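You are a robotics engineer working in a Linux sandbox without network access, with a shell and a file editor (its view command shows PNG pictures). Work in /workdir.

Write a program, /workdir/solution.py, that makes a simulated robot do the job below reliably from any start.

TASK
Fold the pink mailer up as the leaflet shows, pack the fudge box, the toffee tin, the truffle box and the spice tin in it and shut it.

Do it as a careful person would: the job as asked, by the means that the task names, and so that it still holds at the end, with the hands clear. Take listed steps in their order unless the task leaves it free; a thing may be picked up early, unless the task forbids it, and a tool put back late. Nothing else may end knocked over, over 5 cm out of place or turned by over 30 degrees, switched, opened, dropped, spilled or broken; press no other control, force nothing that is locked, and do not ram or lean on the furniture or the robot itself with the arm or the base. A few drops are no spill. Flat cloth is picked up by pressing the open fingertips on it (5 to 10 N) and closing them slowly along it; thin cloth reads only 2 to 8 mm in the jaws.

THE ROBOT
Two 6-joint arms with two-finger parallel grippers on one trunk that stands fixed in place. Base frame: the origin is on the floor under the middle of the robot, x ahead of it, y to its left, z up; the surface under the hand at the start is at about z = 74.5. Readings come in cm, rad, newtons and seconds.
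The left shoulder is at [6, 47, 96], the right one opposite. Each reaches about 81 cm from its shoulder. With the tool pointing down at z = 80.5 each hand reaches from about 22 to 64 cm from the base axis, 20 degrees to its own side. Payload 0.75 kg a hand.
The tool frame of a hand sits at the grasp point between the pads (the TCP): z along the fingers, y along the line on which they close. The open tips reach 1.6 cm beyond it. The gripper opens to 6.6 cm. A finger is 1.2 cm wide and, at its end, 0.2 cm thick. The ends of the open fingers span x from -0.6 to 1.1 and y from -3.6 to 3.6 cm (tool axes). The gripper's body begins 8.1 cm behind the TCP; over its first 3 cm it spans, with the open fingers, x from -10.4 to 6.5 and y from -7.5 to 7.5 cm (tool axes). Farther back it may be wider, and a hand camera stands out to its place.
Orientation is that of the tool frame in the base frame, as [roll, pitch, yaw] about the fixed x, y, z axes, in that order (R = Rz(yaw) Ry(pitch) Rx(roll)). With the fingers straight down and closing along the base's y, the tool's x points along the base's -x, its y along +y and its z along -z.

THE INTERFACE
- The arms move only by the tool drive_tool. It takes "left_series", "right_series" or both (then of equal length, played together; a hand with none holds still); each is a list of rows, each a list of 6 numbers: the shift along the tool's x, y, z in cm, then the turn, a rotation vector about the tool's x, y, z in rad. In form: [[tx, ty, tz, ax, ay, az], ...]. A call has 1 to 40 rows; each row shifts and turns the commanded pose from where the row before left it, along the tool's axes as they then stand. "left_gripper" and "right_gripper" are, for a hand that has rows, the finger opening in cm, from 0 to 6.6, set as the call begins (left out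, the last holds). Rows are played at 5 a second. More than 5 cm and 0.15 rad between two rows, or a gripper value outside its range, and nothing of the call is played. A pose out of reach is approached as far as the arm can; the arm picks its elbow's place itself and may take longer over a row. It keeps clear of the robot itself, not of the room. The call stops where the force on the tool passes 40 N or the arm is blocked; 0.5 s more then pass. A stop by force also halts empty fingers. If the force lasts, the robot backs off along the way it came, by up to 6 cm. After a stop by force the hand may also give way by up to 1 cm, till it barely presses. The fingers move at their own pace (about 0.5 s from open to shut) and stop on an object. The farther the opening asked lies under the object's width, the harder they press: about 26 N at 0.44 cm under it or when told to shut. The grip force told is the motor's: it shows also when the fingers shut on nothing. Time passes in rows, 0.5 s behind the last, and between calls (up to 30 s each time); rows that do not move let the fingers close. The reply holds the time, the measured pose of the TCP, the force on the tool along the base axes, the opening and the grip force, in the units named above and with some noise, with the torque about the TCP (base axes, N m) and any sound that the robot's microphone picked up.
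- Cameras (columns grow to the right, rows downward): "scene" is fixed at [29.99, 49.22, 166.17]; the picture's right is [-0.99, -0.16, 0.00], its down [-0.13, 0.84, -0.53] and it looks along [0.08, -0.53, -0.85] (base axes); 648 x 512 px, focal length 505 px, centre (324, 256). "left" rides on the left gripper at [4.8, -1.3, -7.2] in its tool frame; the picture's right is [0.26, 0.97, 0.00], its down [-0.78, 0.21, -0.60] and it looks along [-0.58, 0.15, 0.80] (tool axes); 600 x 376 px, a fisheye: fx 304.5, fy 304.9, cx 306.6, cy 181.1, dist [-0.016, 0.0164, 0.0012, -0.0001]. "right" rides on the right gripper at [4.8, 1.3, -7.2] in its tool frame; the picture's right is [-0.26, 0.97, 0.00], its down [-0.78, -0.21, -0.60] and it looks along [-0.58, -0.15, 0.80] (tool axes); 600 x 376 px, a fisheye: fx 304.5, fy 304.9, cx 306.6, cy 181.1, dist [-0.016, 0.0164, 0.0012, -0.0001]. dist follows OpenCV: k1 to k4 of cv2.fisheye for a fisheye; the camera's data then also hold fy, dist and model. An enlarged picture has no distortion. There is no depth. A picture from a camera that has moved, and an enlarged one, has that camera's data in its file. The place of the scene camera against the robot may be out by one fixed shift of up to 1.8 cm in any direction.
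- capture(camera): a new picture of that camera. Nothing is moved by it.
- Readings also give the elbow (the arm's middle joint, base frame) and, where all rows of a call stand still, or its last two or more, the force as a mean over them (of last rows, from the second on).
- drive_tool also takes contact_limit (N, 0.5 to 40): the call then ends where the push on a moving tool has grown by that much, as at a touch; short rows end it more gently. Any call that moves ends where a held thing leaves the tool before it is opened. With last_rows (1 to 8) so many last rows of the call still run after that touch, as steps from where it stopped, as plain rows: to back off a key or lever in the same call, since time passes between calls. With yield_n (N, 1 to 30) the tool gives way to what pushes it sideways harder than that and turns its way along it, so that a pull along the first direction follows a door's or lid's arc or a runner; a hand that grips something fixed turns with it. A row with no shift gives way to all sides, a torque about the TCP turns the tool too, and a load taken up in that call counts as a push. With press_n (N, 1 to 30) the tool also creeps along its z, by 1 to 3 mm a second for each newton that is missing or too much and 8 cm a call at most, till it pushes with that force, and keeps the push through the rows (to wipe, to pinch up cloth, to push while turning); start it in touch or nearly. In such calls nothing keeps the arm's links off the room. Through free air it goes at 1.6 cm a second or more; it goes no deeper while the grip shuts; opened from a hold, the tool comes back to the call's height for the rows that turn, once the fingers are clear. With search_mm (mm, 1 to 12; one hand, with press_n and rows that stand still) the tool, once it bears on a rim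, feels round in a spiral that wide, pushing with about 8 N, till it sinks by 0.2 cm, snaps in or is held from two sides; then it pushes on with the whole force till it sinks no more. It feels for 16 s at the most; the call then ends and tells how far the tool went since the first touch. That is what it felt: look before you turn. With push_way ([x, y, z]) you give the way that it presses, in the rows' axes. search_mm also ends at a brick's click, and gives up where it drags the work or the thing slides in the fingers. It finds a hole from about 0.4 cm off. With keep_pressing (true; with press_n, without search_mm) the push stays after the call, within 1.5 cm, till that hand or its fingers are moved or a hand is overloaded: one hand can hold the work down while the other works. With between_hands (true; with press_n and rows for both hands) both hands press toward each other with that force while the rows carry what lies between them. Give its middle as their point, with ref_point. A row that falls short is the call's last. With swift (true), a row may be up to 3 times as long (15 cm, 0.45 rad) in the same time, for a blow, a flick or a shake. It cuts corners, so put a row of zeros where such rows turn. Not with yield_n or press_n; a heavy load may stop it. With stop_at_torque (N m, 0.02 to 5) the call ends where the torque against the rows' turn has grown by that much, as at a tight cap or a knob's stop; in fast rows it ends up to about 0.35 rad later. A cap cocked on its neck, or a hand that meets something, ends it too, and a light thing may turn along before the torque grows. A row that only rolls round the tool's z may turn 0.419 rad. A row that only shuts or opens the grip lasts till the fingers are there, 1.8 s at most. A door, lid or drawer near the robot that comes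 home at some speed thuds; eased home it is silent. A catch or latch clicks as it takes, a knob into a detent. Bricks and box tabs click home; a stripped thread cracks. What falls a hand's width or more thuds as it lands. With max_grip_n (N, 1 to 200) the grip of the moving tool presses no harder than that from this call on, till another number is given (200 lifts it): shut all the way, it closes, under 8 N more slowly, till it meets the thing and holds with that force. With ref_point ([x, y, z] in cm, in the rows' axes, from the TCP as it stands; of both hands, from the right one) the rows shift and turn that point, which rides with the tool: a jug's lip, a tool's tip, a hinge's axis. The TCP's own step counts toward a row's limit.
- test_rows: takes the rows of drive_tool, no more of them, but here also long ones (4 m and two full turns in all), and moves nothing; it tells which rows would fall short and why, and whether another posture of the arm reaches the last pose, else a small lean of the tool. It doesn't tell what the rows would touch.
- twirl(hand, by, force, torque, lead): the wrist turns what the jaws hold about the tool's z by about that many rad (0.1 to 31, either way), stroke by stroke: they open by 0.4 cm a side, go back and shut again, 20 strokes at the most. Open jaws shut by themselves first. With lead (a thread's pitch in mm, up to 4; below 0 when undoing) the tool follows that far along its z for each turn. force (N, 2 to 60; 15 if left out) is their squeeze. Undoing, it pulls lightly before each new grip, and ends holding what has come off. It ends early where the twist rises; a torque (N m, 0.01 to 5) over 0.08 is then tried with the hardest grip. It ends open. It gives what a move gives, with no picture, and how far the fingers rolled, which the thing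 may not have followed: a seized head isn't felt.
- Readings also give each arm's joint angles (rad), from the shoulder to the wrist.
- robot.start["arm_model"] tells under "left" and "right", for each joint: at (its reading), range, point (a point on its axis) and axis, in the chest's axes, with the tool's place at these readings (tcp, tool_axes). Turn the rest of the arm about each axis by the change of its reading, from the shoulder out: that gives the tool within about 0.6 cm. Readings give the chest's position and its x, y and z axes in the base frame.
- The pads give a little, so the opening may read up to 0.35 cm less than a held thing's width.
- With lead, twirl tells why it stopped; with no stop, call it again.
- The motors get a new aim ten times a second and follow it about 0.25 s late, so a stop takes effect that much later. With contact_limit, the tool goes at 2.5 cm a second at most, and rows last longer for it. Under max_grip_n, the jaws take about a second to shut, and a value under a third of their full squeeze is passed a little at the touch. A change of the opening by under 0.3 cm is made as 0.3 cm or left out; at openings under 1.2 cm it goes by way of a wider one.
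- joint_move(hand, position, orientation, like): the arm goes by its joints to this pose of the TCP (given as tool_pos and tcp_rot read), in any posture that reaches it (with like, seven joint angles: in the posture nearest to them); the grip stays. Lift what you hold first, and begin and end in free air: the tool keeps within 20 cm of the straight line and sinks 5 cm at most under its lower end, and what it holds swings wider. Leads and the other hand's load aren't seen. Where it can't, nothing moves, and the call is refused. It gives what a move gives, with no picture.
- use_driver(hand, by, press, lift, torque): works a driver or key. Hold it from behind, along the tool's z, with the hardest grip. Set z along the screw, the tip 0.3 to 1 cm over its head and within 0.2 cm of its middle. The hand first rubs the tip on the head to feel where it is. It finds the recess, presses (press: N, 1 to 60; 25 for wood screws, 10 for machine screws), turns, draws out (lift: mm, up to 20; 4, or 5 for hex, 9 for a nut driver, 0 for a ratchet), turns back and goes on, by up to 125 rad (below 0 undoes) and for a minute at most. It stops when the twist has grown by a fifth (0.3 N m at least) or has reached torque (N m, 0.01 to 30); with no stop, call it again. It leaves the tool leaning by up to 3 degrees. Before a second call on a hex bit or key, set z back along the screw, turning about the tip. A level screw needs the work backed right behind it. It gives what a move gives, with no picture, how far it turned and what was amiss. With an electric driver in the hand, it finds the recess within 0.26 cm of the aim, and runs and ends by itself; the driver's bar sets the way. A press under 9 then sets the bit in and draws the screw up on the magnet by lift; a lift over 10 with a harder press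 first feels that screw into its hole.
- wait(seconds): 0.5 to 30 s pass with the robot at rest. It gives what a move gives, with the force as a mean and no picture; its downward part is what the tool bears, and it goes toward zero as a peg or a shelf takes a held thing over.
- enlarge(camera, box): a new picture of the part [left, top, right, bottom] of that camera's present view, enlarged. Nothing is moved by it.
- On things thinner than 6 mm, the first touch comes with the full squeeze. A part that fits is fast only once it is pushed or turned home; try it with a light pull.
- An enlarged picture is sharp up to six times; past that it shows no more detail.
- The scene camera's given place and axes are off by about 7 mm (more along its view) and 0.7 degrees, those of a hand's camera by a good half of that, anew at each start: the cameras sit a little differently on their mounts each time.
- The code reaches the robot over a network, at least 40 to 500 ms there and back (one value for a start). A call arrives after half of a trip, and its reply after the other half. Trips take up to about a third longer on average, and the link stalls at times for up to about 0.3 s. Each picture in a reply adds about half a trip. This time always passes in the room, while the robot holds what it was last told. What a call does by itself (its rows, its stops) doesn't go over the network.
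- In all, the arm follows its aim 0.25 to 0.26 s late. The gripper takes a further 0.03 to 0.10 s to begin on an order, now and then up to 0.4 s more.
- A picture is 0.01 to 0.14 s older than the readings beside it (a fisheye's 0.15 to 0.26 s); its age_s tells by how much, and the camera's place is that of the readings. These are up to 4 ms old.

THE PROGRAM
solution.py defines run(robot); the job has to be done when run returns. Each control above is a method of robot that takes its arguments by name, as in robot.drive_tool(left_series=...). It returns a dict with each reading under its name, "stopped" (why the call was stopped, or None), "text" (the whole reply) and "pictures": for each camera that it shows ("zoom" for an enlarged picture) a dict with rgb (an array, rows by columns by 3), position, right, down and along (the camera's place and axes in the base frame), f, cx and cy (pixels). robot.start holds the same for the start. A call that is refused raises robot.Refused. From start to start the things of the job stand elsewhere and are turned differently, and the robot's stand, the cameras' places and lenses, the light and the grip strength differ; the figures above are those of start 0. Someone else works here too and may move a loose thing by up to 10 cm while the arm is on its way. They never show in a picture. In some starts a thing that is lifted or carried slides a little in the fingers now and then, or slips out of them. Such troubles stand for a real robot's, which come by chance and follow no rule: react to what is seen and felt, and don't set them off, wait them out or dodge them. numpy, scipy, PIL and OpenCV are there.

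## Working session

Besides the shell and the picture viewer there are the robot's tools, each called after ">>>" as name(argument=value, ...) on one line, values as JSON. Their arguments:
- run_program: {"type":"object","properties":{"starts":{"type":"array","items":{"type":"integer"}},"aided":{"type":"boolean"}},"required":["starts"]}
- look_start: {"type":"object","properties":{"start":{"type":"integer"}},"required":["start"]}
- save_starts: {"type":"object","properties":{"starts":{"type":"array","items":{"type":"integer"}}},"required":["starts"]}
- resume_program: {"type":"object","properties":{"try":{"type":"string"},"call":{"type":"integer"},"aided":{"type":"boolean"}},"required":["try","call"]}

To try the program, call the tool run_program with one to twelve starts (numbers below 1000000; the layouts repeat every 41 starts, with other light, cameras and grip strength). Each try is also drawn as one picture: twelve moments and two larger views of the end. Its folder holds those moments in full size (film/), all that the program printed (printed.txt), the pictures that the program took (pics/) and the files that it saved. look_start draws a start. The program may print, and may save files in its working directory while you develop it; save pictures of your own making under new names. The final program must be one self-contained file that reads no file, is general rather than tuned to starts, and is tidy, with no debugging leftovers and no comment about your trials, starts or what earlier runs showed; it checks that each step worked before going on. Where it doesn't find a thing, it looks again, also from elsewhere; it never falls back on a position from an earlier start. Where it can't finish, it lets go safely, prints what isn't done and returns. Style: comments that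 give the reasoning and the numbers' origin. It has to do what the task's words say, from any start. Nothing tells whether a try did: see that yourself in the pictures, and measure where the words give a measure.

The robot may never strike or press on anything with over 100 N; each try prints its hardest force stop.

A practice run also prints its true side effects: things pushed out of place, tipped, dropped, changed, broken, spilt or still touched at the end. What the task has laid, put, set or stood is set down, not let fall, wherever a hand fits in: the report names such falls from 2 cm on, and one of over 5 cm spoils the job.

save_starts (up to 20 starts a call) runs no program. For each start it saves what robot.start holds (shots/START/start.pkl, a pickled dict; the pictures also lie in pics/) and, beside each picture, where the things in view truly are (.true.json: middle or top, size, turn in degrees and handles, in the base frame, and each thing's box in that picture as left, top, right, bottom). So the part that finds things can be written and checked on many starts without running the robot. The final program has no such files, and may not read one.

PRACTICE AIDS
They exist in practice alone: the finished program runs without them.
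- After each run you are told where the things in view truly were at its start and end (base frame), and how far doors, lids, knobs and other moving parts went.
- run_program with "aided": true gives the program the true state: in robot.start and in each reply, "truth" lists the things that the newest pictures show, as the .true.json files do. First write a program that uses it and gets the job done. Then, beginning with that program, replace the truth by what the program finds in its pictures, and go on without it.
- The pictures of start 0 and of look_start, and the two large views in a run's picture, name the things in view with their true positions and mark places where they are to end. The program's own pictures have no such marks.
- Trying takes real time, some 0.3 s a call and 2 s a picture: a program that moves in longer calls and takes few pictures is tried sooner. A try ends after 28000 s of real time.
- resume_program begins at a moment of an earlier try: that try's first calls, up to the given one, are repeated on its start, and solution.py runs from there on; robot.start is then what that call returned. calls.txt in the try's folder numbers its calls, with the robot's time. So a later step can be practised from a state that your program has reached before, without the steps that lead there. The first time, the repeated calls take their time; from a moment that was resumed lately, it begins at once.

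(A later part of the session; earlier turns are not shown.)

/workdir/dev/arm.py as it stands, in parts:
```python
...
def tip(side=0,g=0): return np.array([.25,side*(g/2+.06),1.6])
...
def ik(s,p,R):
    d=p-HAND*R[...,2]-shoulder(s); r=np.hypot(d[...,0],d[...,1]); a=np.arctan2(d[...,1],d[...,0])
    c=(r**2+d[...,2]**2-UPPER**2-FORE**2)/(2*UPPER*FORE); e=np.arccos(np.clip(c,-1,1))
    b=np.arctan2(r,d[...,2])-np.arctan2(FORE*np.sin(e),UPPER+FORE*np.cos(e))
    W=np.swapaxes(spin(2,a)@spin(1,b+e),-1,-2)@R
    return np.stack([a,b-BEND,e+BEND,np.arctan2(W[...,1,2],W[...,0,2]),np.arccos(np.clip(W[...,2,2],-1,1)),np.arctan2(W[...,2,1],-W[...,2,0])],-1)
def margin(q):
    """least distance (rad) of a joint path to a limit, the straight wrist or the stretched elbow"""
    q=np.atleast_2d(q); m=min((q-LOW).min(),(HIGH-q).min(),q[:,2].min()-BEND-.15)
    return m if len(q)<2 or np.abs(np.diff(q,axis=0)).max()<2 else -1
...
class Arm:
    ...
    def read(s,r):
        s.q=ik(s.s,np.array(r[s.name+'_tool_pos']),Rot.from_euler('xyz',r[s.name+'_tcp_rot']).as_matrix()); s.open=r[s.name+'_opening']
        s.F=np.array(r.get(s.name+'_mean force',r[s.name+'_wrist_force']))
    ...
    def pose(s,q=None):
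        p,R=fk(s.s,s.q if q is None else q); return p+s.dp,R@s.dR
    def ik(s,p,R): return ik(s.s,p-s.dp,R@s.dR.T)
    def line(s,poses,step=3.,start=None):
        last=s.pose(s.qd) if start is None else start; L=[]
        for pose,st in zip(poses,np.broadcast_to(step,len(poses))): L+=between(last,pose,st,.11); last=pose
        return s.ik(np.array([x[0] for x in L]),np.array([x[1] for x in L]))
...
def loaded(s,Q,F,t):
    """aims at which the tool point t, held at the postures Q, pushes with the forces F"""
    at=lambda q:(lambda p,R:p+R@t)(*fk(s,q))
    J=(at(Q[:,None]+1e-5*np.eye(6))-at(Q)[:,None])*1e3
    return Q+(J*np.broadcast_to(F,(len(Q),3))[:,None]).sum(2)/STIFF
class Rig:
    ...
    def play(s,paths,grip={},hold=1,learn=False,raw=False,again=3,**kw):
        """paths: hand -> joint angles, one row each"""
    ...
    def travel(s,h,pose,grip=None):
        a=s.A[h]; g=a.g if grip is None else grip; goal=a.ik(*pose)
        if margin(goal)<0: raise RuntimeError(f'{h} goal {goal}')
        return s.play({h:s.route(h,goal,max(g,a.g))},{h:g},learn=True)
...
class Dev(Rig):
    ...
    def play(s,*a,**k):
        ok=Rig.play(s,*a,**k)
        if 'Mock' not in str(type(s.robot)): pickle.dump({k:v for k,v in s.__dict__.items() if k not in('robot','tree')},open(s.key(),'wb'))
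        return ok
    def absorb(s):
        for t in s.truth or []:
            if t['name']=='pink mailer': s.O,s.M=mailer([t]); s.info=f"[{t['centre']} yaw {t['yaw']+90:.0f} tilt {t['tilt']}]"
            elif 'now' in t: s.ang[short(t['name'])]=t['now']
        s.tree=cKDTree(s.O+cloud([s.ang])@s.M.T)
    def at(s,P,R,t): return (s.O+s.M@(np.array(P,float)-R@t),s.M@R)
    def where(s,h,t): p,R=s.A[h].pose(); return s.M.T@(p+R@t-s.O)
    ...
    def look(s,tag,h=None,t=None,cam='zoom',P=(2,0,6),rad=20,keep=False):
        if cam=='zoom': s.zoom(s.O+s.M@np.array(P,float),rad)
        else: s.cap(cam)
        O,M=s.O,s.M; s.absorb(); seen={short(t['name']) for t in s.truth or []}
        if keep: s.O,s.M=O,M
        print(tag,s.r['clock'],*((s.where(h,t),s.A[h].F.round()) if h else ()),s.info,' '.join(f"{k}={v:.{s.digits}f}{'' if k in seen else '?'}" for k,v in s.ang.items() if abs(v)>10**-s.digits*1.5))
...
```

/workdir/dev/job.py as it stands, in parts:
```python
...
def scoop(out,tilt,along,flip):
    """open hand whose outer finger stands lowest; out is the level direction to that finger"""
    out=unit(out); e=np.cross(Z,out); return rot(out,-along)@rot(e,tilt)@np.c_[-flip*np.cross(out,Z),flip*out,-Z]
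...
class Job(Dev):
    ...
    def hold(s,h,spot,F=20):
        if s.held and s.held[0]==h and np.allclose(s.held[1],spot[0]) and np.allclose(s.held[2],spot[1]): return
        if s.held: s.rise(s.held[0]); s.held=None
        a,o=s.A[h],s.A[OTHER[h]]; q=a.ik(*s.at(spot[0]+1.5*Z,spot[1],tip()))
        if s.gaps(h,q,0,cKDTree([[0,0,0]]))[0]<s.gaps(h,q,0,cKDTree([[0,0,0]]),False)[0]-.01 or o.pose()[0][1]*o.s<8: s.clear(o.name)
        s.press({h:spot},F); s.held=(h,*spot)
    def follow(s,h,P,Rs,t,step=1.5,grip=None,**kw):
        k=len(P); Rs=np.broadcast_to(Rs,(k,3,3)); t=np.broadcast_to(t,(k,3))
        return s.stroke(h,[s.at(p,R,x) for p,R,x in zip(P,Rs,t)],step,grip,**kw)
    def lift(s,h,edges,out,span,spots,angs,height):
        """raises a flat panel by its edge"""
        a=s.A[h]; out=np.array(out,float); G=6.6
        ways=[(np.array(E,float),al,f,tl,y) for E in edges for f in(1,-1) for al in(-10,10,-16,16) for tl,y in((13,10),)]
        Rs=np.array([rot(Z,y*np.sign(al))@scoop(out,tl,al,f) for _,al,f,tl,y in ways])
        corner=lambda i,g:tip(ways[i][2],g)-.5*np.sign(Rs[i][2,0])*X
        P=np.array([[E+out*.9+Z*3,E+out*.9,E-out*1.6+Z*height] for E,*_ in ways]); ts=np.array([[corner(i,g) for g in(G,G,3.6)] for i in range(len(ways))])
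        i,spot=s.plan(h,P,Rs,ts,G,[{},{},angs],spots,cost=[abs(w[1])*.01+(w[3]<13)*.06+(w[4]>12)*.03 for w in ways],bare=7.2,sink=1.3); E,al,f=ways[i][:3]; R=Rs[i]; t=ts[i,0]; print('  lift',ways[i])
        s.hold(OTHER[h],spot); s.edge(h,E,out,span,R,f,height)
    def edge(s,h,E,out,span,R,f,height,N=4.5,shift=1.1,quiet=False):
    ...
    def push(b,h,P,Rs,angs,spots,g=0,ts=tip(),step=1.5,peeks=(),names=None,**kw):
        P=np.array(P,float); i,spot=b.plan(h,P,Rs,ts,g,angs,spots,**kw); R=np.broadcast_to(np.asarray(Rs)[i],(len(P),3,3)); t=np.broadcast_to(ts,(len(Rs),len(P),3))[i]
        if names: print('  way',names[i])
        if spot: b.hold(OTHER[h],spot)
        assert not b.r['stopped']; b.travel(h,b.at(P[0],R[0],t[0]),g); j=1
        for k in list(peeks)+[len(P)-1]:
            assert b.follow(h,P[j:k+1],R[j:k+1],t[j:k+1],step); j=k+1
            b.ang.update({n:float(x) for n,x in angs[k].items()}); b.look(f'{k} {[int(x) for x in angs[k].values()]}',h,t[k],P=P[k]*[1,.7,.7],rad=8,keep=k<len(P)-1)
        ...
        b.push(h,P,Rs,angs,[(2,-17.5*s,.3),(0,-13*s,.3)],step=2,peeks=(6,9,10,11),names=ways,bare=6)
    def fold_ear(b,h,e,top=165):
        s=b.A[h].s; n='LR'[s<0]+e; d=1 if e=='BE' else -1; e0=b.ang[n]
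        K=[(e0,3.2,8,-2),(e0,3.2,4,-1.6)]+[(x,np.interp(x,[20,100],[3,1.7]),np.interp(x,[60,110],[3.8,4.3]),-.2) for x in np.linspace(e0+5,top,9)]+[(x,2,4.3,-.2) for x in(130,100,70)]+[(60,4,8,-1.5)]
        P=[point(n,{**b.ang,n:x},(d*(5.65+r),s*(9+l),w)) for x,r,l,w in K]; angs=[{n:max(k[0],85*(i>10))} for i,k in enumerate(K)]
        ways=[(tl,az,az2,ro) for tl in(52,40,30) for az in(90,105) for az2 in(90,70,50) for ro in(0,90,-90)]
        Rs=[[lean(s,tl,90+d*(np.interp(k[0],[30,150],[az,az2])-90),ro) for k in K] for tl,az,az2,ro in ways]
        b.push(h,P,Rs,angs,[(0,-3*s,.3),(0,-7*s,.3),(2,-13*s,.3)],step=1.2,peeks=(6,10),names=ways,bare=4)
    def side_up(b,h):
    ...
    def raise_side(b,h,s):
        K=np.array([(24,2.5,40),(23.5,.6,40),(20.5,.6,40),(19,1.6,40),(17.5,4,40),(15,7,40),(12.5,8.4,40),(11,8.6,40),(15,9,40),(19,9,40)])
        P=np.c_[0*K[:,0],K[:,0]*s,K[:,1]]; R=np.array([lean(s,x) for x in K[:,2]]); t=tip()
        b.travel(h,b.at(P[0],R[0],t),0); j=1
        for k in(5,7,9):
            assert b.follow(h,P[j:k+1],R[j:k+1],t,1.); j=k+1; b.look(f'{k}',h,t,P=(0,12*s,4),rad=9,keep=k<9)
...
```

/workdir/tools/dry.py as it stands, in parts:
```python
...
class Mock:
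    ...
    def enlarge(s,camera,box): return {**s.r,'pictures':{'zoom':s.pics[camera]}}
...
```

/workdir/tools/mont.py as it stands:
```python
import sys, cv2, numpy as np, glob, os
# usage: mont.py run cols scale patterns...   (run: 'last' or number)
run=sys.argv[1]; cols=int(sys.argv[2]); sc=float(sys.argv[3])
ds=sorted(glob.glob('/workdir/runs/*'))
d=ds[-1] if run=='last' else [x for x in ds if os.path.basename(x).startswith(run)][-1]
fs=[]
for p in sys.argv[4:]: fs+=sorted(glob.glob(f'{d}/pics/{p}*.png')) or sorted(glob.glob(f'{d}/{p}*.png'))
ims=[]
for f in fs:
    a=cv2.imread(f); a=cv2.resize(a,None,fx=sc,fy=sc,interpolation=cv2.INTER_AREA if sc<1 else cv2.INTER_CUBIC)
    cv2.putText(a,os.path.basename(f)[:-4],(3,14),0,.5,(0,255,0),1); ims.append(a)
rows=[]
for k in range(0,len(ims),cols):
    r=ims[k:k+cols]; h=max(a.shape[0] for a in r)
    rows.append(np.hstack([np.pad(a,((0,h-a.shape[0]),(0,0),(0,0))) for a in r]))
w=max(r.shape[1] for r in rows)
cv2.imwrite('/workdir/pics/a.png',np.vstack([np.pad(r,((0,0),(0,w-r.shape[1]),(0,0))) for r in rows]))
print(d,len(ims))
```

```bash
cd /workdir; grep -n "427\.\|428\." runs/078_start5/calls.txt; python3 - <<'E'
s=open('/workdir/dev/job.py').read()
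s=s.replace("def fold_ear(b,h,e,top=165):","def fold_ear(b,h,e,top=165,spots=0):").replace("b.push(h,P,Rs,angs,[(0,-3*s,.3),(0,-7*s,.3),(2,-13*s,.3)],step=1.2","b.push(h,P,Rs,angs,[(0,-3*s,.3),(0,-7*s,.3),(2,-13*s,.3)] if spots==0 else spots,step=1.2")
s=s.replace("        s.hold(OTHER[h],spot); s.edge(","        if spot: s.hold(OTHER[h],spot)\n        s.edge(")
s+='''    def grab_side(b,h,s,u=-1.5,al=35):
        a=b.A[h]; R=rot(Y,-al)@DOWN@rot(Z,180); P=np.array([u,9*s,3.4])
        if margin(a.ik(*b.at(P,R,tip())))<.1: R=rot(Y,-al)@DOWN
        b.travel(h,b.at(P-6*R[:,2],R,tip()),4); b.follow(h,[P],R,tip(),1.5); b.play({h:a.qd[None]},{h:0},hold=3)
        b.play({h:loaded(a.s,a.q[None],-6*Z,tip())}); b.look(f'side {a.open}',h,tip(),P=(0,0,3),rad=12)
'''
open('/workdir/dev/job.py','w').write(s)
E
cat > solution.py <<'E'
import sys; sys.path.insert(0,'/workdir/dev')
from job import *
def run(robot):
    b=Job(robot); b.held=None; b.grab_side('left',1,al=25)
    b.fold_ear('right','BE',spots=None); b.fold_ear('right','FE',spots=None)
    b.lift('right',[(0,-21.35,0)],(0,-1,0),9,None,{'ROW':20,'RWT':10,'RIW':10},5.); b.raise_side('right',-1)
E
tools/py tools/dry.py t427.8 2>&1 | cut -c1-100 | tail -20
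```

```text
258:258 427.8 s drive_tool
259:259 427.9 s enlarge
Traceback (most recent call last):
  File "/workdir/tools/dry.py", line 28, in <module>
    import os; os.chdir('/tmp'); m=Mock(sys.argv[1]); runpy.run_path('/workdir/solution.py')['run'](
                                                      ~~~~~~~~~~~~~~~~~~~~~~~~~~~~~~~~~~~~~~~~~~~~~^
  File "/workdir/solution.py", line 4, in run
    b=Job(robot); b.held=None; b.grab_side('left',1,al=25)
                               ~~~~~~~~~~~^^^^^^^^^^^^^^^^
  File "/workdir/dev/job.py", line 262, in grab_side
    b.travel(h,b.at(P-6*R[:,2],R,tip()),4); b.follow(h,[P],R,tip(),1.5); b.play({h:a.qd[None]},{h:0}
    ~~~~~~~~^^^^^^^^^^^^^^^^^^^^^^^^^^^^^^
  File "/workdir/dev/arm.py", line 157, in travel
    if margin(goal)<0: raise RuntimeError(f'{h} goal {goal}')
                       ^^^^^^^^^^^^^^^^^^^^^^^^^^^^^^^^^^^^^^
RuntimeError: left goal [-0.92  1.28  0.2  -0.37  1.92  2.13]
```

>>> resume_program(try="078_start5", call=258, aided=true)

```text
start 5: the program ran to its end; ended at 494 s after 37 calls; force stops 0; side effects: gift left side is still touched; gift left inner is still touched; picture: runs/079_start5/film.png
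truly, at the start (base frame, cm): pink mailer middle [33.4, -2.4, 74.6], turned -93.0 degrees; fudge box middle [41.5, 40.4, 76.3], turned 143.0 degrees; pink mailer inside top [33.8, -2.4, 74.8], turned -93.0 degrees; toffee tin middle [35.6, 33.6, 76.3], turned 132.0 degrees; truffle box middle [34.4, -45.9, 76.3], turned 6.0 degrees; spice tin middle [34.0, -36.9, 76.3], turned -5.0 degrees; pink mailer left outer wall middle [34.2, 9.8, 74.6], turned to -0.0 degrees (shut 90.0, open 0.0); pink mailer left wall top middle [34.4, 13.1, 74.6], turned to 0.0 degrees (shut 90.0, open 0.0); pink mailer left inner wall middle [34.6, 16.2, 74.6], turned to 0.0 degrees (shut 90.0, open 0.0); pink mailer left front ear middle [25.7, 9.6, 74.6], turned to -0.0 degrees (shut 90.0, open 0.0); pink mailer left back ear middle [42.5, 8.6, 74.6], turned to 0.0 degrees (shut 90.0, open 0.0); pink mailer right inner wall middle [32.3, -21.0, 74.6], turned to 0.0 degrees (shut 90.0, open 0.0); pink mailer right wall top middle [32.5, -17.8, 74.6], turned to 0.0 degrees (shut 90.0, open 0.0); pink mailer front wall middle [24.9, -1.9, 74.6], turned to 0.0 degrees (shut 90.0, open 0.0); pink mailer back wall middle [42.0, -2.9, 74.6], turned to -0.0 degrees (shut 90.0, open 0.0); pink mailer right outer wall middle [32.7, -14.6, 74.6], turned to -0.0 degrees (shut 90.0, open 0.0)
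truly, at the end (base frame, cm): pink mailer middle [34.6, -1.6, 74.7], turned -97.0 degrees; fudge box middle [41.5, 40.4, 76.3], turned 143.0 degrees; pink mailer inside top [35.0, -1.6, 74.8], turned -97.0 degrees; toffee tin middle [35.6, 33.6, 76.3], turned 132.0 degrees; truffle box middle [34.4, -45.9, 76.3], turned 6.0 degrees; spice tin middle [34.2, -34.7, 76.3], turned -5.0 degrees; pink mailer left front ear middle [32.5, 7.8, 77.4], turned to 89.5 degrees (shut 90.0, open 0.0); pink mailer left wall top middle [35.7, 7.4, 80.4], turned to 94.0 degrees (shut 90.0, open 0.0); pink mailer left outer wall middle [35.7, 7.7, 77.6], turned to 89.6 degrees (shut 90.0, open 0.0); pink mailer left inner wall middle [35.6, 7.1, 77.6], turned to 86.5 degrees (shut 90.0, open 0.0); pink mailer left back ear middle [38.9, 7.0, 77.5], turned to 89.5 degrees (shut 90.0, open 0.0); pink mailer front wall middle [29.0, -0.9, 77.5], turned to 89.7 degrees (shut 90.0, open 0.0); pink mailer left lid wing middle [40.2, 8.1, 85.9], turned to 18.9 degrees (shut 90.0, open 0.0); pink mailer right inner wall middle [32.4, -20.1, 74.7], turned to -1.1 degrees (shut 90.0, open 0.0); pink mailer right lid wing middle [38.5, -12.4, 86.0], turned to -1.5 degrees (shut 90.0, open 0.0); pink mailer right wall top middle [32.7, -16.9, 74.7], turned to 0.0 degrees (shut 90.0, open 0.0)
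truly, parts that move: pink mailer left outer wall turns from 90 (shut) to 0 (open) degrees: -0 at the start, -0 to 89.6 on the way, 89.6 at the end; pink mailer left wall top turns from 90 (shut) to 0 (open) degrees: 0 at the start, 0 to 95 on the way, 94 at the end; pink mailer left inner wall turns from 90 (shut) to 0 (open) degrees: 0 at the start, 0 to 86.5 on the way, 86.5 at the end; pink mailer left front ear turns from 90 (shut) to 0 (open) degrees: -0 at the start, -0 to 89.5 on the way, 89.5 at the end; pink mailer left back ear turns from 90 (shut) to 0 (open) degrees: 0 at the start, 0 to 89.5 on the way, 89.5 at the end; pink mailer right inner wall turns from 90 (shut) to 0 (open) degrees: 0 at the start, -1.1 to 0.2 on the way, -1.1 at the end; pink mailer right wall top turns from 90 (shut) to 0 (open) degrees: 0 at the start, -0.2 to 0 on the way, 0 at the end; pink mailer front wall turns from 90 (shut) to 0 (open) degrees: 0 at the start, 0 to 91.3 on the way, 89.7 at the end
89  1.76] [-10.  -8.   6.] [[34.7, -1.6, 74.7] yaw -6 tilt 0] FW=89.7 BW=88.0 LID=10.2? TF=-0.4? LOW=89.6 LWT=93.9 LIW=86.5 LBE=89.5 LFE=89.5? LWG=18.9? RWT=-0.2 RIW=0.2? RBE=167.4 RFE=0.5? RWG=-1.8
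14 [85] 455.0 [ -0.81 -14.24   4.36] [  8.   6. -10.] [[34.7, -1.6, 74.7] yaw -6 tilt 0] FW=89.7 BW=88.0? LID=10.2? TF=-0.4? LOW=89.6 LWT=93.9 LIW=86.5 LBE=89.5 LFE=89.5? LWG=18.9? RWT=-0.2 RIW=0.2 RBE=88.1 RFE=0.5 RWG=-1.8?
  plan 0 [0.11 1.86 6.19]
  way (52, 90, 90, 0)
6 [85] 460.8 [-1.64 -9.81  2.12] [-7. -8.  7.] [[34.7, -1.6, 74.7] yaw -6 tilt 0] FW=89.7 BW=88.0? LID=10.2? TF=-0.4? LOW=89.6 LWT=93.9 LIW=86.5 LBE=89.5 LFE=89.5? LWG=18.9? RWT=-0.2 RIW=0.2 RBE=88.1 RFE=81.3 RWG=-1.8?
10 [165] 463.6 [-3.82 -5.09  1.72] [ 7.  6. -8.] [[34.7, -1.6, 74.7] yaw -7 tilt 0] FW=89.7 BW=88.0? LID=10.2? TF=-0.4? LOW=89.6 LWT=93.9 LIW=86.5 LBE=89.5 LFE=89.5 LWG=18.9? RWT=-0.2 RIW=0.2? RBE=88.1 RFE=156.4 RWG=-1.8?
14 [85] 467.0 [  0.61 -14.2    4.28] [  8.   4. -11.] [[34.7, -1.6, 74.7] yaw -7 tilt 0] FW=89.7? BW=88.0? LID=10.2? TF=-0.4? LOW=89.6 LWT=93.9 LIW=86.5 LBE=89.5 LFE=89.5? LWG=18.9? RWT=-0.2 RIW=0.2 RBE=88.1 RFE=82.4 RWG=-1.5
  plan 5 [2.09 6.67 7.06]
  lift (array([  0.  , -21.35,   0.  ]), 10, -1, 13, 10)
in 6.18 [-16 -16  10   3   9  -3] [ -0.21 -21.65   0.01] [ -5. -14.  12.] FW=89.7 BW=88.0? LID=10.2? TF=-0.4? LOW=89.6 LWT=94.0 LIW=86.5 LBE=89.5 LFE=89.5? LWG=18.9 RWT=-0.2 RIW=0.2 RBE=88.1? RFE=82.4 RWG=-1.5?
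up 4.78 [ -4  22   6  10   0 -11] [ -0.37 -18.84   5.31] [-0. -1. -8.] FW=89.7 BW=88.0? LID=10.2? TF=-0.4? LOW=89.6 LWT=94.0 LIW=86.5 LBE=89.5 LFE=89.5? LWG=18.9? ROW=0.7 RIW=-1.1 RBE=88.1? RFE=82.4 RWG=-1.5
off 6.58 [ -1  24 -12  16   2 -11] [  0.04 -21.13   6.59] [ 9.  8. -6.] FW=89.7 BW=88.0? LID=10.2? TF=-0.4? LOW=89.6 LWT=94.0 LIW=86.5 LBE=89.5 LFE=89.5? LWG=18.9 ROW=0.7 RIW=-1.1 RBE=88.1? RFE=82.4? RWG=-1.5
5 488.5 [  0.   -15.13   6.96] [-0. -3. -8.] [[34.6, -1.6, 74.7] yaw -7 tilt 0] FW=89.7 BW=88.0? LID=10.2? TF=-0.4? LOW=89.6 LWT=94.0 LIW=86.5 LBE=89.5 LFE=89.5? LWG=18.9? ROW=0.7 RIW=-1.1 RBE=88.0 RFE=82.4? RWG=-1.5
7 490.7 [  0.31 -11.13   8.59] [-8. -7.  3.] [[34.6, -1.6, 74.7] yaw -7 tilt 0] FW=89.7 BW=88.0? LID=10.2? TF=-0.4? LOW=89.6 LWT=94.0 LIW=86.5 LBE=89.5 LFE=89.5? LWG=18.9 ROW=0.7 RIW=-1.1? RBE=88.0 RFE=82.4 RWG=-1.5
9 493.8 [ -0.1  -18.88   9.04] [ 9.  6. -6.] [[34.6, -1.6, 74.7] yaw -7 tilt 0] FW=89.7 BW=88.1 LID=10.2? TF=-0.4? LOW=89.6 LWT=94.0 LIW=86.5 LBE=89.5 LFE=89.5? LWG=18.9 ROW=0.7? RIW=-1.1 RBE=88.0? RFE=82.4? RWG=-1.5
```

```bash
cd /workdir; ls runs/079_start5/pics | grep png | tr '\n' ' '; tail -16 runs/079_start5/calls.txt | tr '\n' ';'; python3 tools/mont.py last 3 0.7 $(ls runs/079_start5/pics | grep png | tail -6 | head -3| cut -c1-3); grep -h -A4 "lift (array(\[ 0.  , 21" runs/065*/printed.txt | cut -c1-150
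```

```text
321_zoom.png 326_zoom.png 330_zoom.png 332_zoom.png 334_zoom.png 337_zoom.png 339_zoom.png 341_zoom.png 348_zoom.png 350_zoom.png 352_zoom.png 355_zoom.png 357_zoom.png 359_zoom.png 280 471.4 s drive_tool;281 473.1 s drive_tool;282 474.8 s drive_tool;283 475.8 s drive_tool;284 476.0 s enlarge;285 480.0 s drive_tool;286 480.2 s enlarge;287 481.6 s drive_tool;288 482.0 s enlarge;289 484.6 s drive_tool;290 488.5 s drive_tool;291 488.7 s enlarge;292 490.7 s drive_tool;293 490.9 s enlarge;294 493.8 s drive_tool;295 494.0 s enlarge;/workdir/runs/079_start5 3
  lift (array([ 0.  , 21.35,  0.  ]), -10, 1, 13, 10)
in 5.86 [ 16 -23   7  26  12 -23] [-0.04 22.01  0.16] [-10.  15.  12.] FW=52 BW=74 LID=12 LBE=83 LFE=82? LWG=17? RBE=-6
up 2.84 [ 8 21  8 16  0 -5] [-0.22 18.48  5.53] [-1.  4. -7.] FW=52 BW=74 LID=12? LOW=9 LWT=32 LIW=17 LBE=83 LFE=82? LWG=17 RBE=-6
off 6.61 [ -5  19  -2   3  -9 -13] [-0.17 21.85  6.36] [11. -9. -6.] FW=52 BW=74 LID=12 LWT=32? LIW=3 LBE=83 LFE=82? LWG=17 RBE=-6
side 265.0 [[36.0, -2.3, 74.6] yaw -5 tilt 0] FW=52 BW=74 LID=12? LWT=12 LIW=3 LBE=83 LFE=82? LWG=17 RBE=-6
```

View /workdir/pics/a.png

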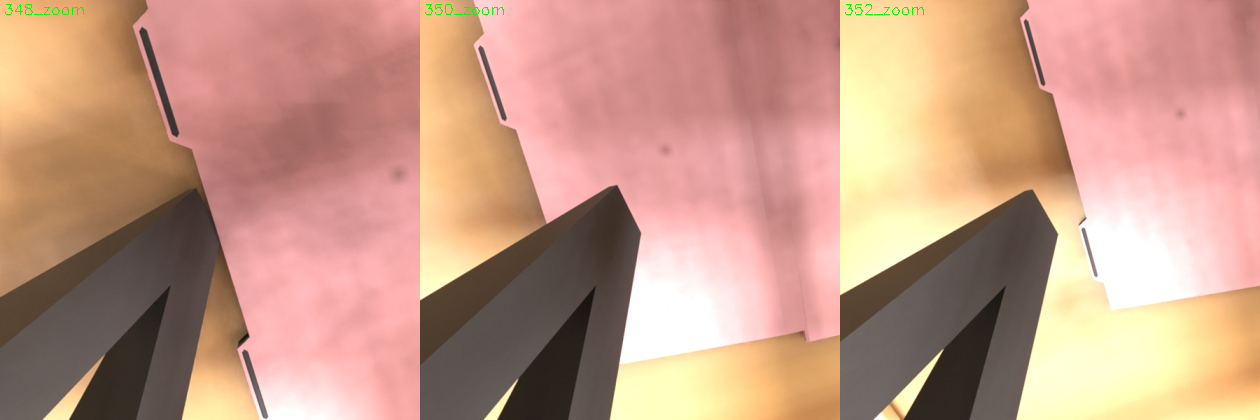

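```bash
cd /workdir
sed -n 274,281p runs/079_start5/calls.txt; cat > solution.py <<'E'
import sys; sys.path.insert(0,'/workdir/dev')
from job import *
def run(robot):
    b=Job(robot); h='right'; a=b.A[h]; out=np.array([0,-1.,0]); E=np.array([0,-21.35,0]); e=np.eye(6)
    for tl,al,y,N in [(13,10,10,4.5),(13,20,15,4.5),(13,10,10,7),(22,10,10,4.5),(22,20,15,4.5),(30,20,15,4.5),(30,10,10,4.5),(6,20,15,4.5),(13,-10,10,4.5),(13,-20,15,4.5),(22,-20,15,4.5),(22,-10,10,4.5),(30,-20,15,4.5),(22,0,0,4.5),(22,-20,25,7)]:
        f=-1; R=rot(Z,y*np.sign(al))@scoop(out,tl,al,f); corner=lambda g:tip(f,g)-.5*np.sign(np.round(R[2,0],2))*X; t=corner(6.6)
        b.travel(h,b.at(E+out*.9+Z*3,R,t),6.6); b.follow(h,[E+out*.7+.7*Z],R,t,1); band=(a.qc-a.q)[1]
        at=lambda q:(lambda p,Q:b.M.T@(p+Q@t))(*a.pose(q)); J=np.array([at(a.q+1e-4*x)-at(a.q) for x in e])*1e4
        b.play({h:a.qc+np.outer(np.linspace(.25,1,4),e[1])*(b.where(h,t)[2]+.9)/-J[1,2]},raw=True); w0=b.where(h,t)
        p,Q=a.pose(); q=a.ik(p-b.M@out*1.1,Q); b.play({h:np.array([(q+a.q)/2,q])+e[1]*(band+.010)},{h:1.6},raw=True,hold=3,max_grip_n=N)
        lag=a.qc-a.q; lag[1]=band+.007; b.play({h:(a.q+lag)[None]},raw=True,hold=0); g1=a.open; w1=b.where(h,corner(g1)); lag=a.qc-a.q; lag[1]=-.025
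        p,Q=a.pose(); arc=[a.ik(p+Z*z,Q) for z in np.linspace(0,1.05,4)]
        b.play({h:np.array([a.q+lag+e[1]*.015]+[q+lag for q in arc])},raw=True,hold=0)
        b.truth=robot.enlarge(camera=h,box=[100,50,500,300]).get('truth'); b.absorb()
        print((tl,al,y,N),w0,w1,g1,'up',b.where(h,corner(a.open)),a.open,[b.ang['R'+k] for k in('OW','WT','IW')],flush=True)
        p,Q=a.pose(); b.play({h:a.line([(p+b.M@(out*1.5+Z*1.5),Q)],1)},{h:6.6},max_grip_n=200,hold=0)
E
```

```text
274 461.0 s enlarge
275 463.6 s drive_tool
276 463.8 s enlarge
277 467.0 s drive_tool
278 467.2 s enlarge
279 469.9 s drive_tool
280 471.4 s drive_tool
281 473.1 s drive_tool
```

>>> resume_program(try="079_start5", call=277, aided=true)

```text
start 5: the program ran to its end; ended at 654 s after 123 calls; force stops 6, the hardest at 44 N; side effects: gift left side is still touched; gift left inner is still touched; picture: runs/080_start5/film.png
truly, at the start (base frame, cm): pink mailer middle [33.4, -2.4, 74.6], turned -93.0 degrees; fudge box middle [41.5, 40.4, 76.3], turned 143.0 degrees; pink mailer inside top [33.8, -2.4, 74.8], turned -93.0 degrees; toffee tin middle [35.6, 33.6, 76.3], turned 132.0 degrees; truffle box middle [34.4, -45.9, 76.3], turned 6.0 degrees; spice tin middle [34.0, -36.9, 76.3], turned -5.0 degrees; pink mailer left outer wall middle [34.2, 9.8, 74.6], turned to -0.0 degrees (shut 90.0, open 0.0); pink mailer left wall top middle [34.4, 13.1, 74.6], turned to 0.0 degrees (shut 90.0, open 0.0); pink mailer left inner wall middle [34.6, 16.2, 74.6], turned to 0.0 degrees (shut 90.0, open 0.0); pink mailer left front ear middle [25.7, 9.6, 74.6], turned to -0.0 degrees (shut 90.0, open 0.0); pink mailer left back ear middle [42.5, 8.6, 74.6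], turned to 0.0 degrees (shut 90.0, open 0.0); pink mailer right inner wall middle [32.3, -21.0, 74.6], turned to 0.0 degrees (shut 90.0, open 0.0); pink mailer right wall top middle [32.5, -17.8, 74.6], turned to 0.0 degrees (shut 90.0, open 0.0); pink mailer front wall middle [24.9, -1.9, 74.6], turned to 0.0 degrees (shut 90.0, open 0.0); pink mailer back wall middle [42.0, -2.9, 74.6], turned to -0.0 degrees (shut 90.0, open 0.0); pink mailer right outer wall middle [32.7, -14.6, 74.6], turned to -0.0 degrees (shut 90.0, open 0.0)
truly, at the end (base frame, cm): pink mailer middle [34.7, -1.3, 74.6], turned -97.0 degrees; fudge box middle [41.5, 40.4, 76.3], turned 143.0 degrees; pink mailer inside top [35.1, -1.3, 74.8], turned -97.0 degrees; toffee tin middle [35.6, 33.6, 76.3], turned 132.0 degrees; truffle box middle [34.4, -45.9, 76.3], turned 6.0 degrees; spice tin middle [34.0, -36.9, 76.3], turned -5.0 degrees; pink mailer left front ear middle [32.6, 8.0, 77.4], turned to 89.5 degrees (shut 90.0, open 0.0); pink mailer left wall top middle [35.8, 7.7, 80.4], turned to 94.4 degrees (shut 90.0, open 0.0); pink mailer left outer wall middle [35.8, 8.0, 77.6], turned to 89.6 degrees (shut 90.0, open 0.0); pink mailer left inner wall middle [35.7, 7.4, 77.5], turned to 86.1 degrees (shut 90.0, open 0.0); pink mailer right inner wall middle [32.6, -19.8, 74.8], turned to 1.0 degrees (shut 90.0, open 0.0); pink mailer right wall top middle [32.9, -16.7, 74.7], turned to 0.8 degrees (shut 90.0, open 0.0); pink mailer front wall middle [29.1, -0.6, 77.5], turned to 89.6 degrees (shut 90.0, open 0.0); pink mailer left lid wing middle [40.3, 8.4, 85.9], turned to 18.9 degrees (shut 90.0, open 0.0); pink mailer right outer wall middle [33.3, -13.4, 74.7], turned to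 0.4 degrees (shut 90.0, open 0.0); pink mailer right back ear middle [36.9, -10.7, 77.5], turned to 88.0 degrees (shut 90.0, open 0.0)
truly, parts that move: pink mailer left outer wall turns from 90 (shut) to 0 (open) degrees: -0 at the start, -0 to 90.1 on the way, 89.6 at the end; pink mailer left wall top turns from 90 (shut) to 0 (open) degrees: 0 at the start, 0 to 94.4 on the way, 94.4 at the end; pink mailer left inner wall turns from 90 (shut) to 0 (open) degrees: 0 at the start, 0 to 86.5 on the way, 86.1 at the end; pink mailer left front ear turns from 90 (shut) to 0 (open) degrees: -0 at the start, -0 to 89.7 on the way, 89.5 at the end; pink mailer left back ear turns from 90 (shut) to 0 (open) degrees: 0 at the start, 0 to 89.7 on the way, 89.5 at the end; pink mailer right inner wall turns from 90 (shut) to 0 (open) degrees: 0 at the start, 0 to 5.3 on the way, 1 at the end; pink mailer right wall top turns from 90 (shut) to 0 (open) degrees: 0 at the start, -0.2 to 5.9 on the way, 0.8 at the end; pink mailer front wall turns from 90 (shut) to 0 (open) degrees: 0 at the start, 0 to 89.7 on the way, 89.6 at the end
-21.4    0.93] 5.71 [2.3, 3.9, 3.7]
(22, 10, 10, 4.5) [ -0.35 -22.2   -0.01] [ -0.42 -21.57   0.01] 5.83 up [ -0.35 -21.46   0.89] 5.65 [2.4, 3.3, 3.0]
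(22, 20, 15, 4.5) [ -0.35 -22.11  -0.02] [ -0.49 -21.59  -0.02] 5.83 up [ -0.34 -21.46   0.85] 5.83 [1.7, 4.0, 3.8]
(30, 20, 15, 4.5) [ -0.47 -22.13  -0.03] [ -0.61 -21.46   0.  ] 5.6 up [ -0.51 -21.32   0.93] 5.57 [3.1, 5.6, 5.2]
(30, 10, 10, 4.5) [ -0.36 -22.21  -0.06] [ -0.48 -21.41  -0.01] 5.22 up [ -0.61 -20.4    1.42] 4.26 [8.9, 5.9, 5.3]
(6, 20, 15, 4.5) [ -0.03 -21.96   0.02] [ -0.04 -21.72   0.04] 6.18 up [ -0.03 -21.51   0.64] 6.21 [2.2, 2.4, 2.1]
(13, -10, 10, 4.5) [ -0.39 -22.21   0.03] [ -0.36 -21.79   0.06] 5.8 up [ -0.28 -21.32   1.17] 5.6 [2.9, 4.2, 3.9]
(13, -20, 15, 4.5) [ -0.1  -21.79   0.12] [  0.03 -21.31   0.14] 6.03 up [  0.01 -21.24   1.13] 5.97 [2.6, 3.6, 3.3]
   NOTE 583.9 ['stopped in row 4 (right hand): the force on the tool passed its limit at 42 N (the readings are from after the stop); the commanded pose is now the measured one']
(22, -20, 15, 4.5) [ -0.36 -21.94   0.11] [ -0.35 -21.95   0.12] 5.92 up [ -0.22 -21.74   1.3 ] 6.21 [0.4, 0.9, 1.0]
   NOTE 595.8 ['stopped in row 3 (right hand): the force on the tool passed its limit at 42 N (the readings are from after the stop); the commanded pose is now the measured one']
(22, -10, 10, 4.5) [ -0.27 -22.12   0.02] [ -0.27 -21.97   0.05] 6.35 up [ -0.17 -22.08   1.22] 6.35 [0.4, 0.9, 1.0]
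   NOTE 616.2 ['stopped in row 4 (right hand): the force on the tool passed its limit at 44 N (the readings are from after the stop); the commanded pose is now the measured one']
(30, -20, 15, 4.5) [ -0.24 -22.06   0.13] [ -0.18 -21.91   0.15] 5.77 up [  0.1  -21.66   1.46] 5.77 [0.4, 0.8, 1.0]
   NOTE 636.2 ['stopped in row 4 (right hand): the force on the tool passed its limit at 40 N (the readings are from after the stop); the commanded pose is now the measured one']
(22, 0, 0, 4.5) [ -0.08 -22.18  -0.  ] [ -0.05 -22.    -0.01] 6.21 up [  0.42 -22.05   1.22] 6.26 [0.4, 0.8, 1.0]
   NOTE 647.7 ['stopped in row 5 (right hand): the force on the tool passed its limit at 43 N (the readings are from after the stop); the commanded pose is now the measured one']
   NOTE 649.1 ['stopped in row 4 (right hand): the force on the tool passed its limit at 40 N (the readings are from after the stop); the commanded pose is now the measured one']
(22, -20, 25, 7) [ -0.22 -22.16   0.15] [ -0.17 -21.94   0.15] 5.74 up [ -0.14 -21.67   1.38] 5.94 [0.4, 0.8, 1.0]
```

```bash
cd /workdir; head -c 5000 runs/080_start5/printed.txt; ls; wc -l dev/*.py
```

```text
(13, 10, 10, 4.5) [ -0.17 -22.27  -0.02] [ -0.23 -21.62   0.02] 5.97 up [ -0.13 -21.49   0.85] 5.97 [2.5, 2.3, 2.0]
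(13, 20, 15, 4.5) [ -0.22 -22.28   0.  ] [ -0.25 -21.93  -0.01] 5.97 up [ -0.24 -21.51   0.76] 5.68 [2.4, 3.4, 3.1]
(13, 10, 10, 7) [ -0.39 -22.22  -0.02] [ -0.49 -21.47   0.  ] 5.71 up [ -0.88 -21.4    0.93] 5.71 [2.3, 3.9, 3.7]
(22, 10, 10, 4.5) [ -0.35 -22.2   -0.01] [ -0.42 -21.57   0.01] 5.83 up [ -0.35 -21.46   0.89] 5.65 [2.4, 3.3, 3.0]
(22, 20, 15, 4.5) [ -0.35 -22.11  -0.02] [ -0.49 -21.59  -0.02] 5.83 up [ -0.34 -21.46   0.85] 5.83 [1.7, 4.0, 3.8]
(30, 20, 15, 4.5) [ -0.47 -22.13  -0.03] [ -0.61 -21.46   0.  ] 5.6 up [ -0.51 -21.32   0.93] 5.57 [3.1, 5.6, 5.2]
(30, 10, 10, 4.5) [ -0.36 -22.21  -0.06] [ -0.48 -21.41  -0.01] 5.22 up [ -0.61 -20.4    1.42] 4.26 [8.9, 5.9, 5.3]
(6, 20, 15, 4.5) [ -0.03 -21.96   0.02] [ -0.04 -21.72   0.04] 6.18 up [ -0.03 -21.51   0.64] 6.21 [2.2, 2.4, 2.1]
(13, -10, 10, 4.5) [ -0.39 -22.21   0.03] [ -0.36 -21.79   0.06] 5.8 up [ -0.28 -21.32   1.17] 5.6 [2.9, 4.2, 3.9]
(13, -20, 15, 4.5) [ -0.1  -21.79   0.12] [  0.03 -21.31   0.14] 6.03 up [  0.01 -21.24   1.13] 5.97 [2.6, 3.6, 3.3]
   NOTE 583.9 ['stopped in row 4 (right hand): the force on the tool passed its limit at 42 N (the readings are from after the stop); the commanded pose is now the measured one']
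(22, -20, 15, 4.5) [ -0.36 -21.94   0.11] [ -0.35 -21.95   0.12] 5.92 up [ -0.22 -21.74   1.3 ] 6.21 [0.4, 0.9, 1.0]
   NOTE 595.8 ['stopped in row 3 (right hand): the force on the tool passed its limit at 42 N (the readings are from after the stop); the commanded pose is now the measured one']
(22, -10, 10, 4.5) [ -0.27 -22.12   0.02] [ -0.27 -21.97   0.05] 6.35 up [ -0.17 -22.08   1.22] 6.35 [0.4, 0.9, 1.0]
   NOTE 616.2 ['stopped in row 4 (right hand): the force on the tool passed its limit at 44 N (the readings are from after the stop); the commanded pose is now the measured one']
(30, -20, 15, 4.5) [ -0.24 -22.06   0.13] [ -0.18 -21.91   0.15] 5.77 up [  0.1  -21.66   1.46] 5.77 [0.4, 0.8, 1.0]
   NOTE 636.2 ['stopped in row 4 (right hand): the force on the tool passed its limit at 40 N (the readings are from after the stop); the commanded pose is now the measured one']
(22, 0, 0, 4.5) [ -0.08 -22.18  -0.  ] [ -0.05 -22.    -0.01] 6.21 up [  0.42 -22.05   1.22] 6.26 [0.4, 0.8, 1.0]
   NOTE 647.7 ['stopped in row 5 (right hand): the force on the tool passed its limit at 43 N (the readings are from after the stop); the commanded pose is now the measured one']
   NOTE 649.1 ['stopped in row 4 (right hand): the force on the tool passed its limit at 40 N (the readings are from after the stop); the commanded pose is now the measured one']
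(22, -20, 25, 7) [ -0.22 -22.16   0.15] [ -0.17 -21.94   0.15] 5.74 up [ -0.14 -21.67   1.38] 5.94 [0.4, 0.8, 1.0]
dev
pics
runs
shots
solution.py
start0
tools
  200 dev/arm.py
  263 dev/job.py
  107 dev/lib.py
  104 dev/model.py
   89 dev/motion.py
   23 dev/ops.py
   19 dev/plan.py
  805 total
```

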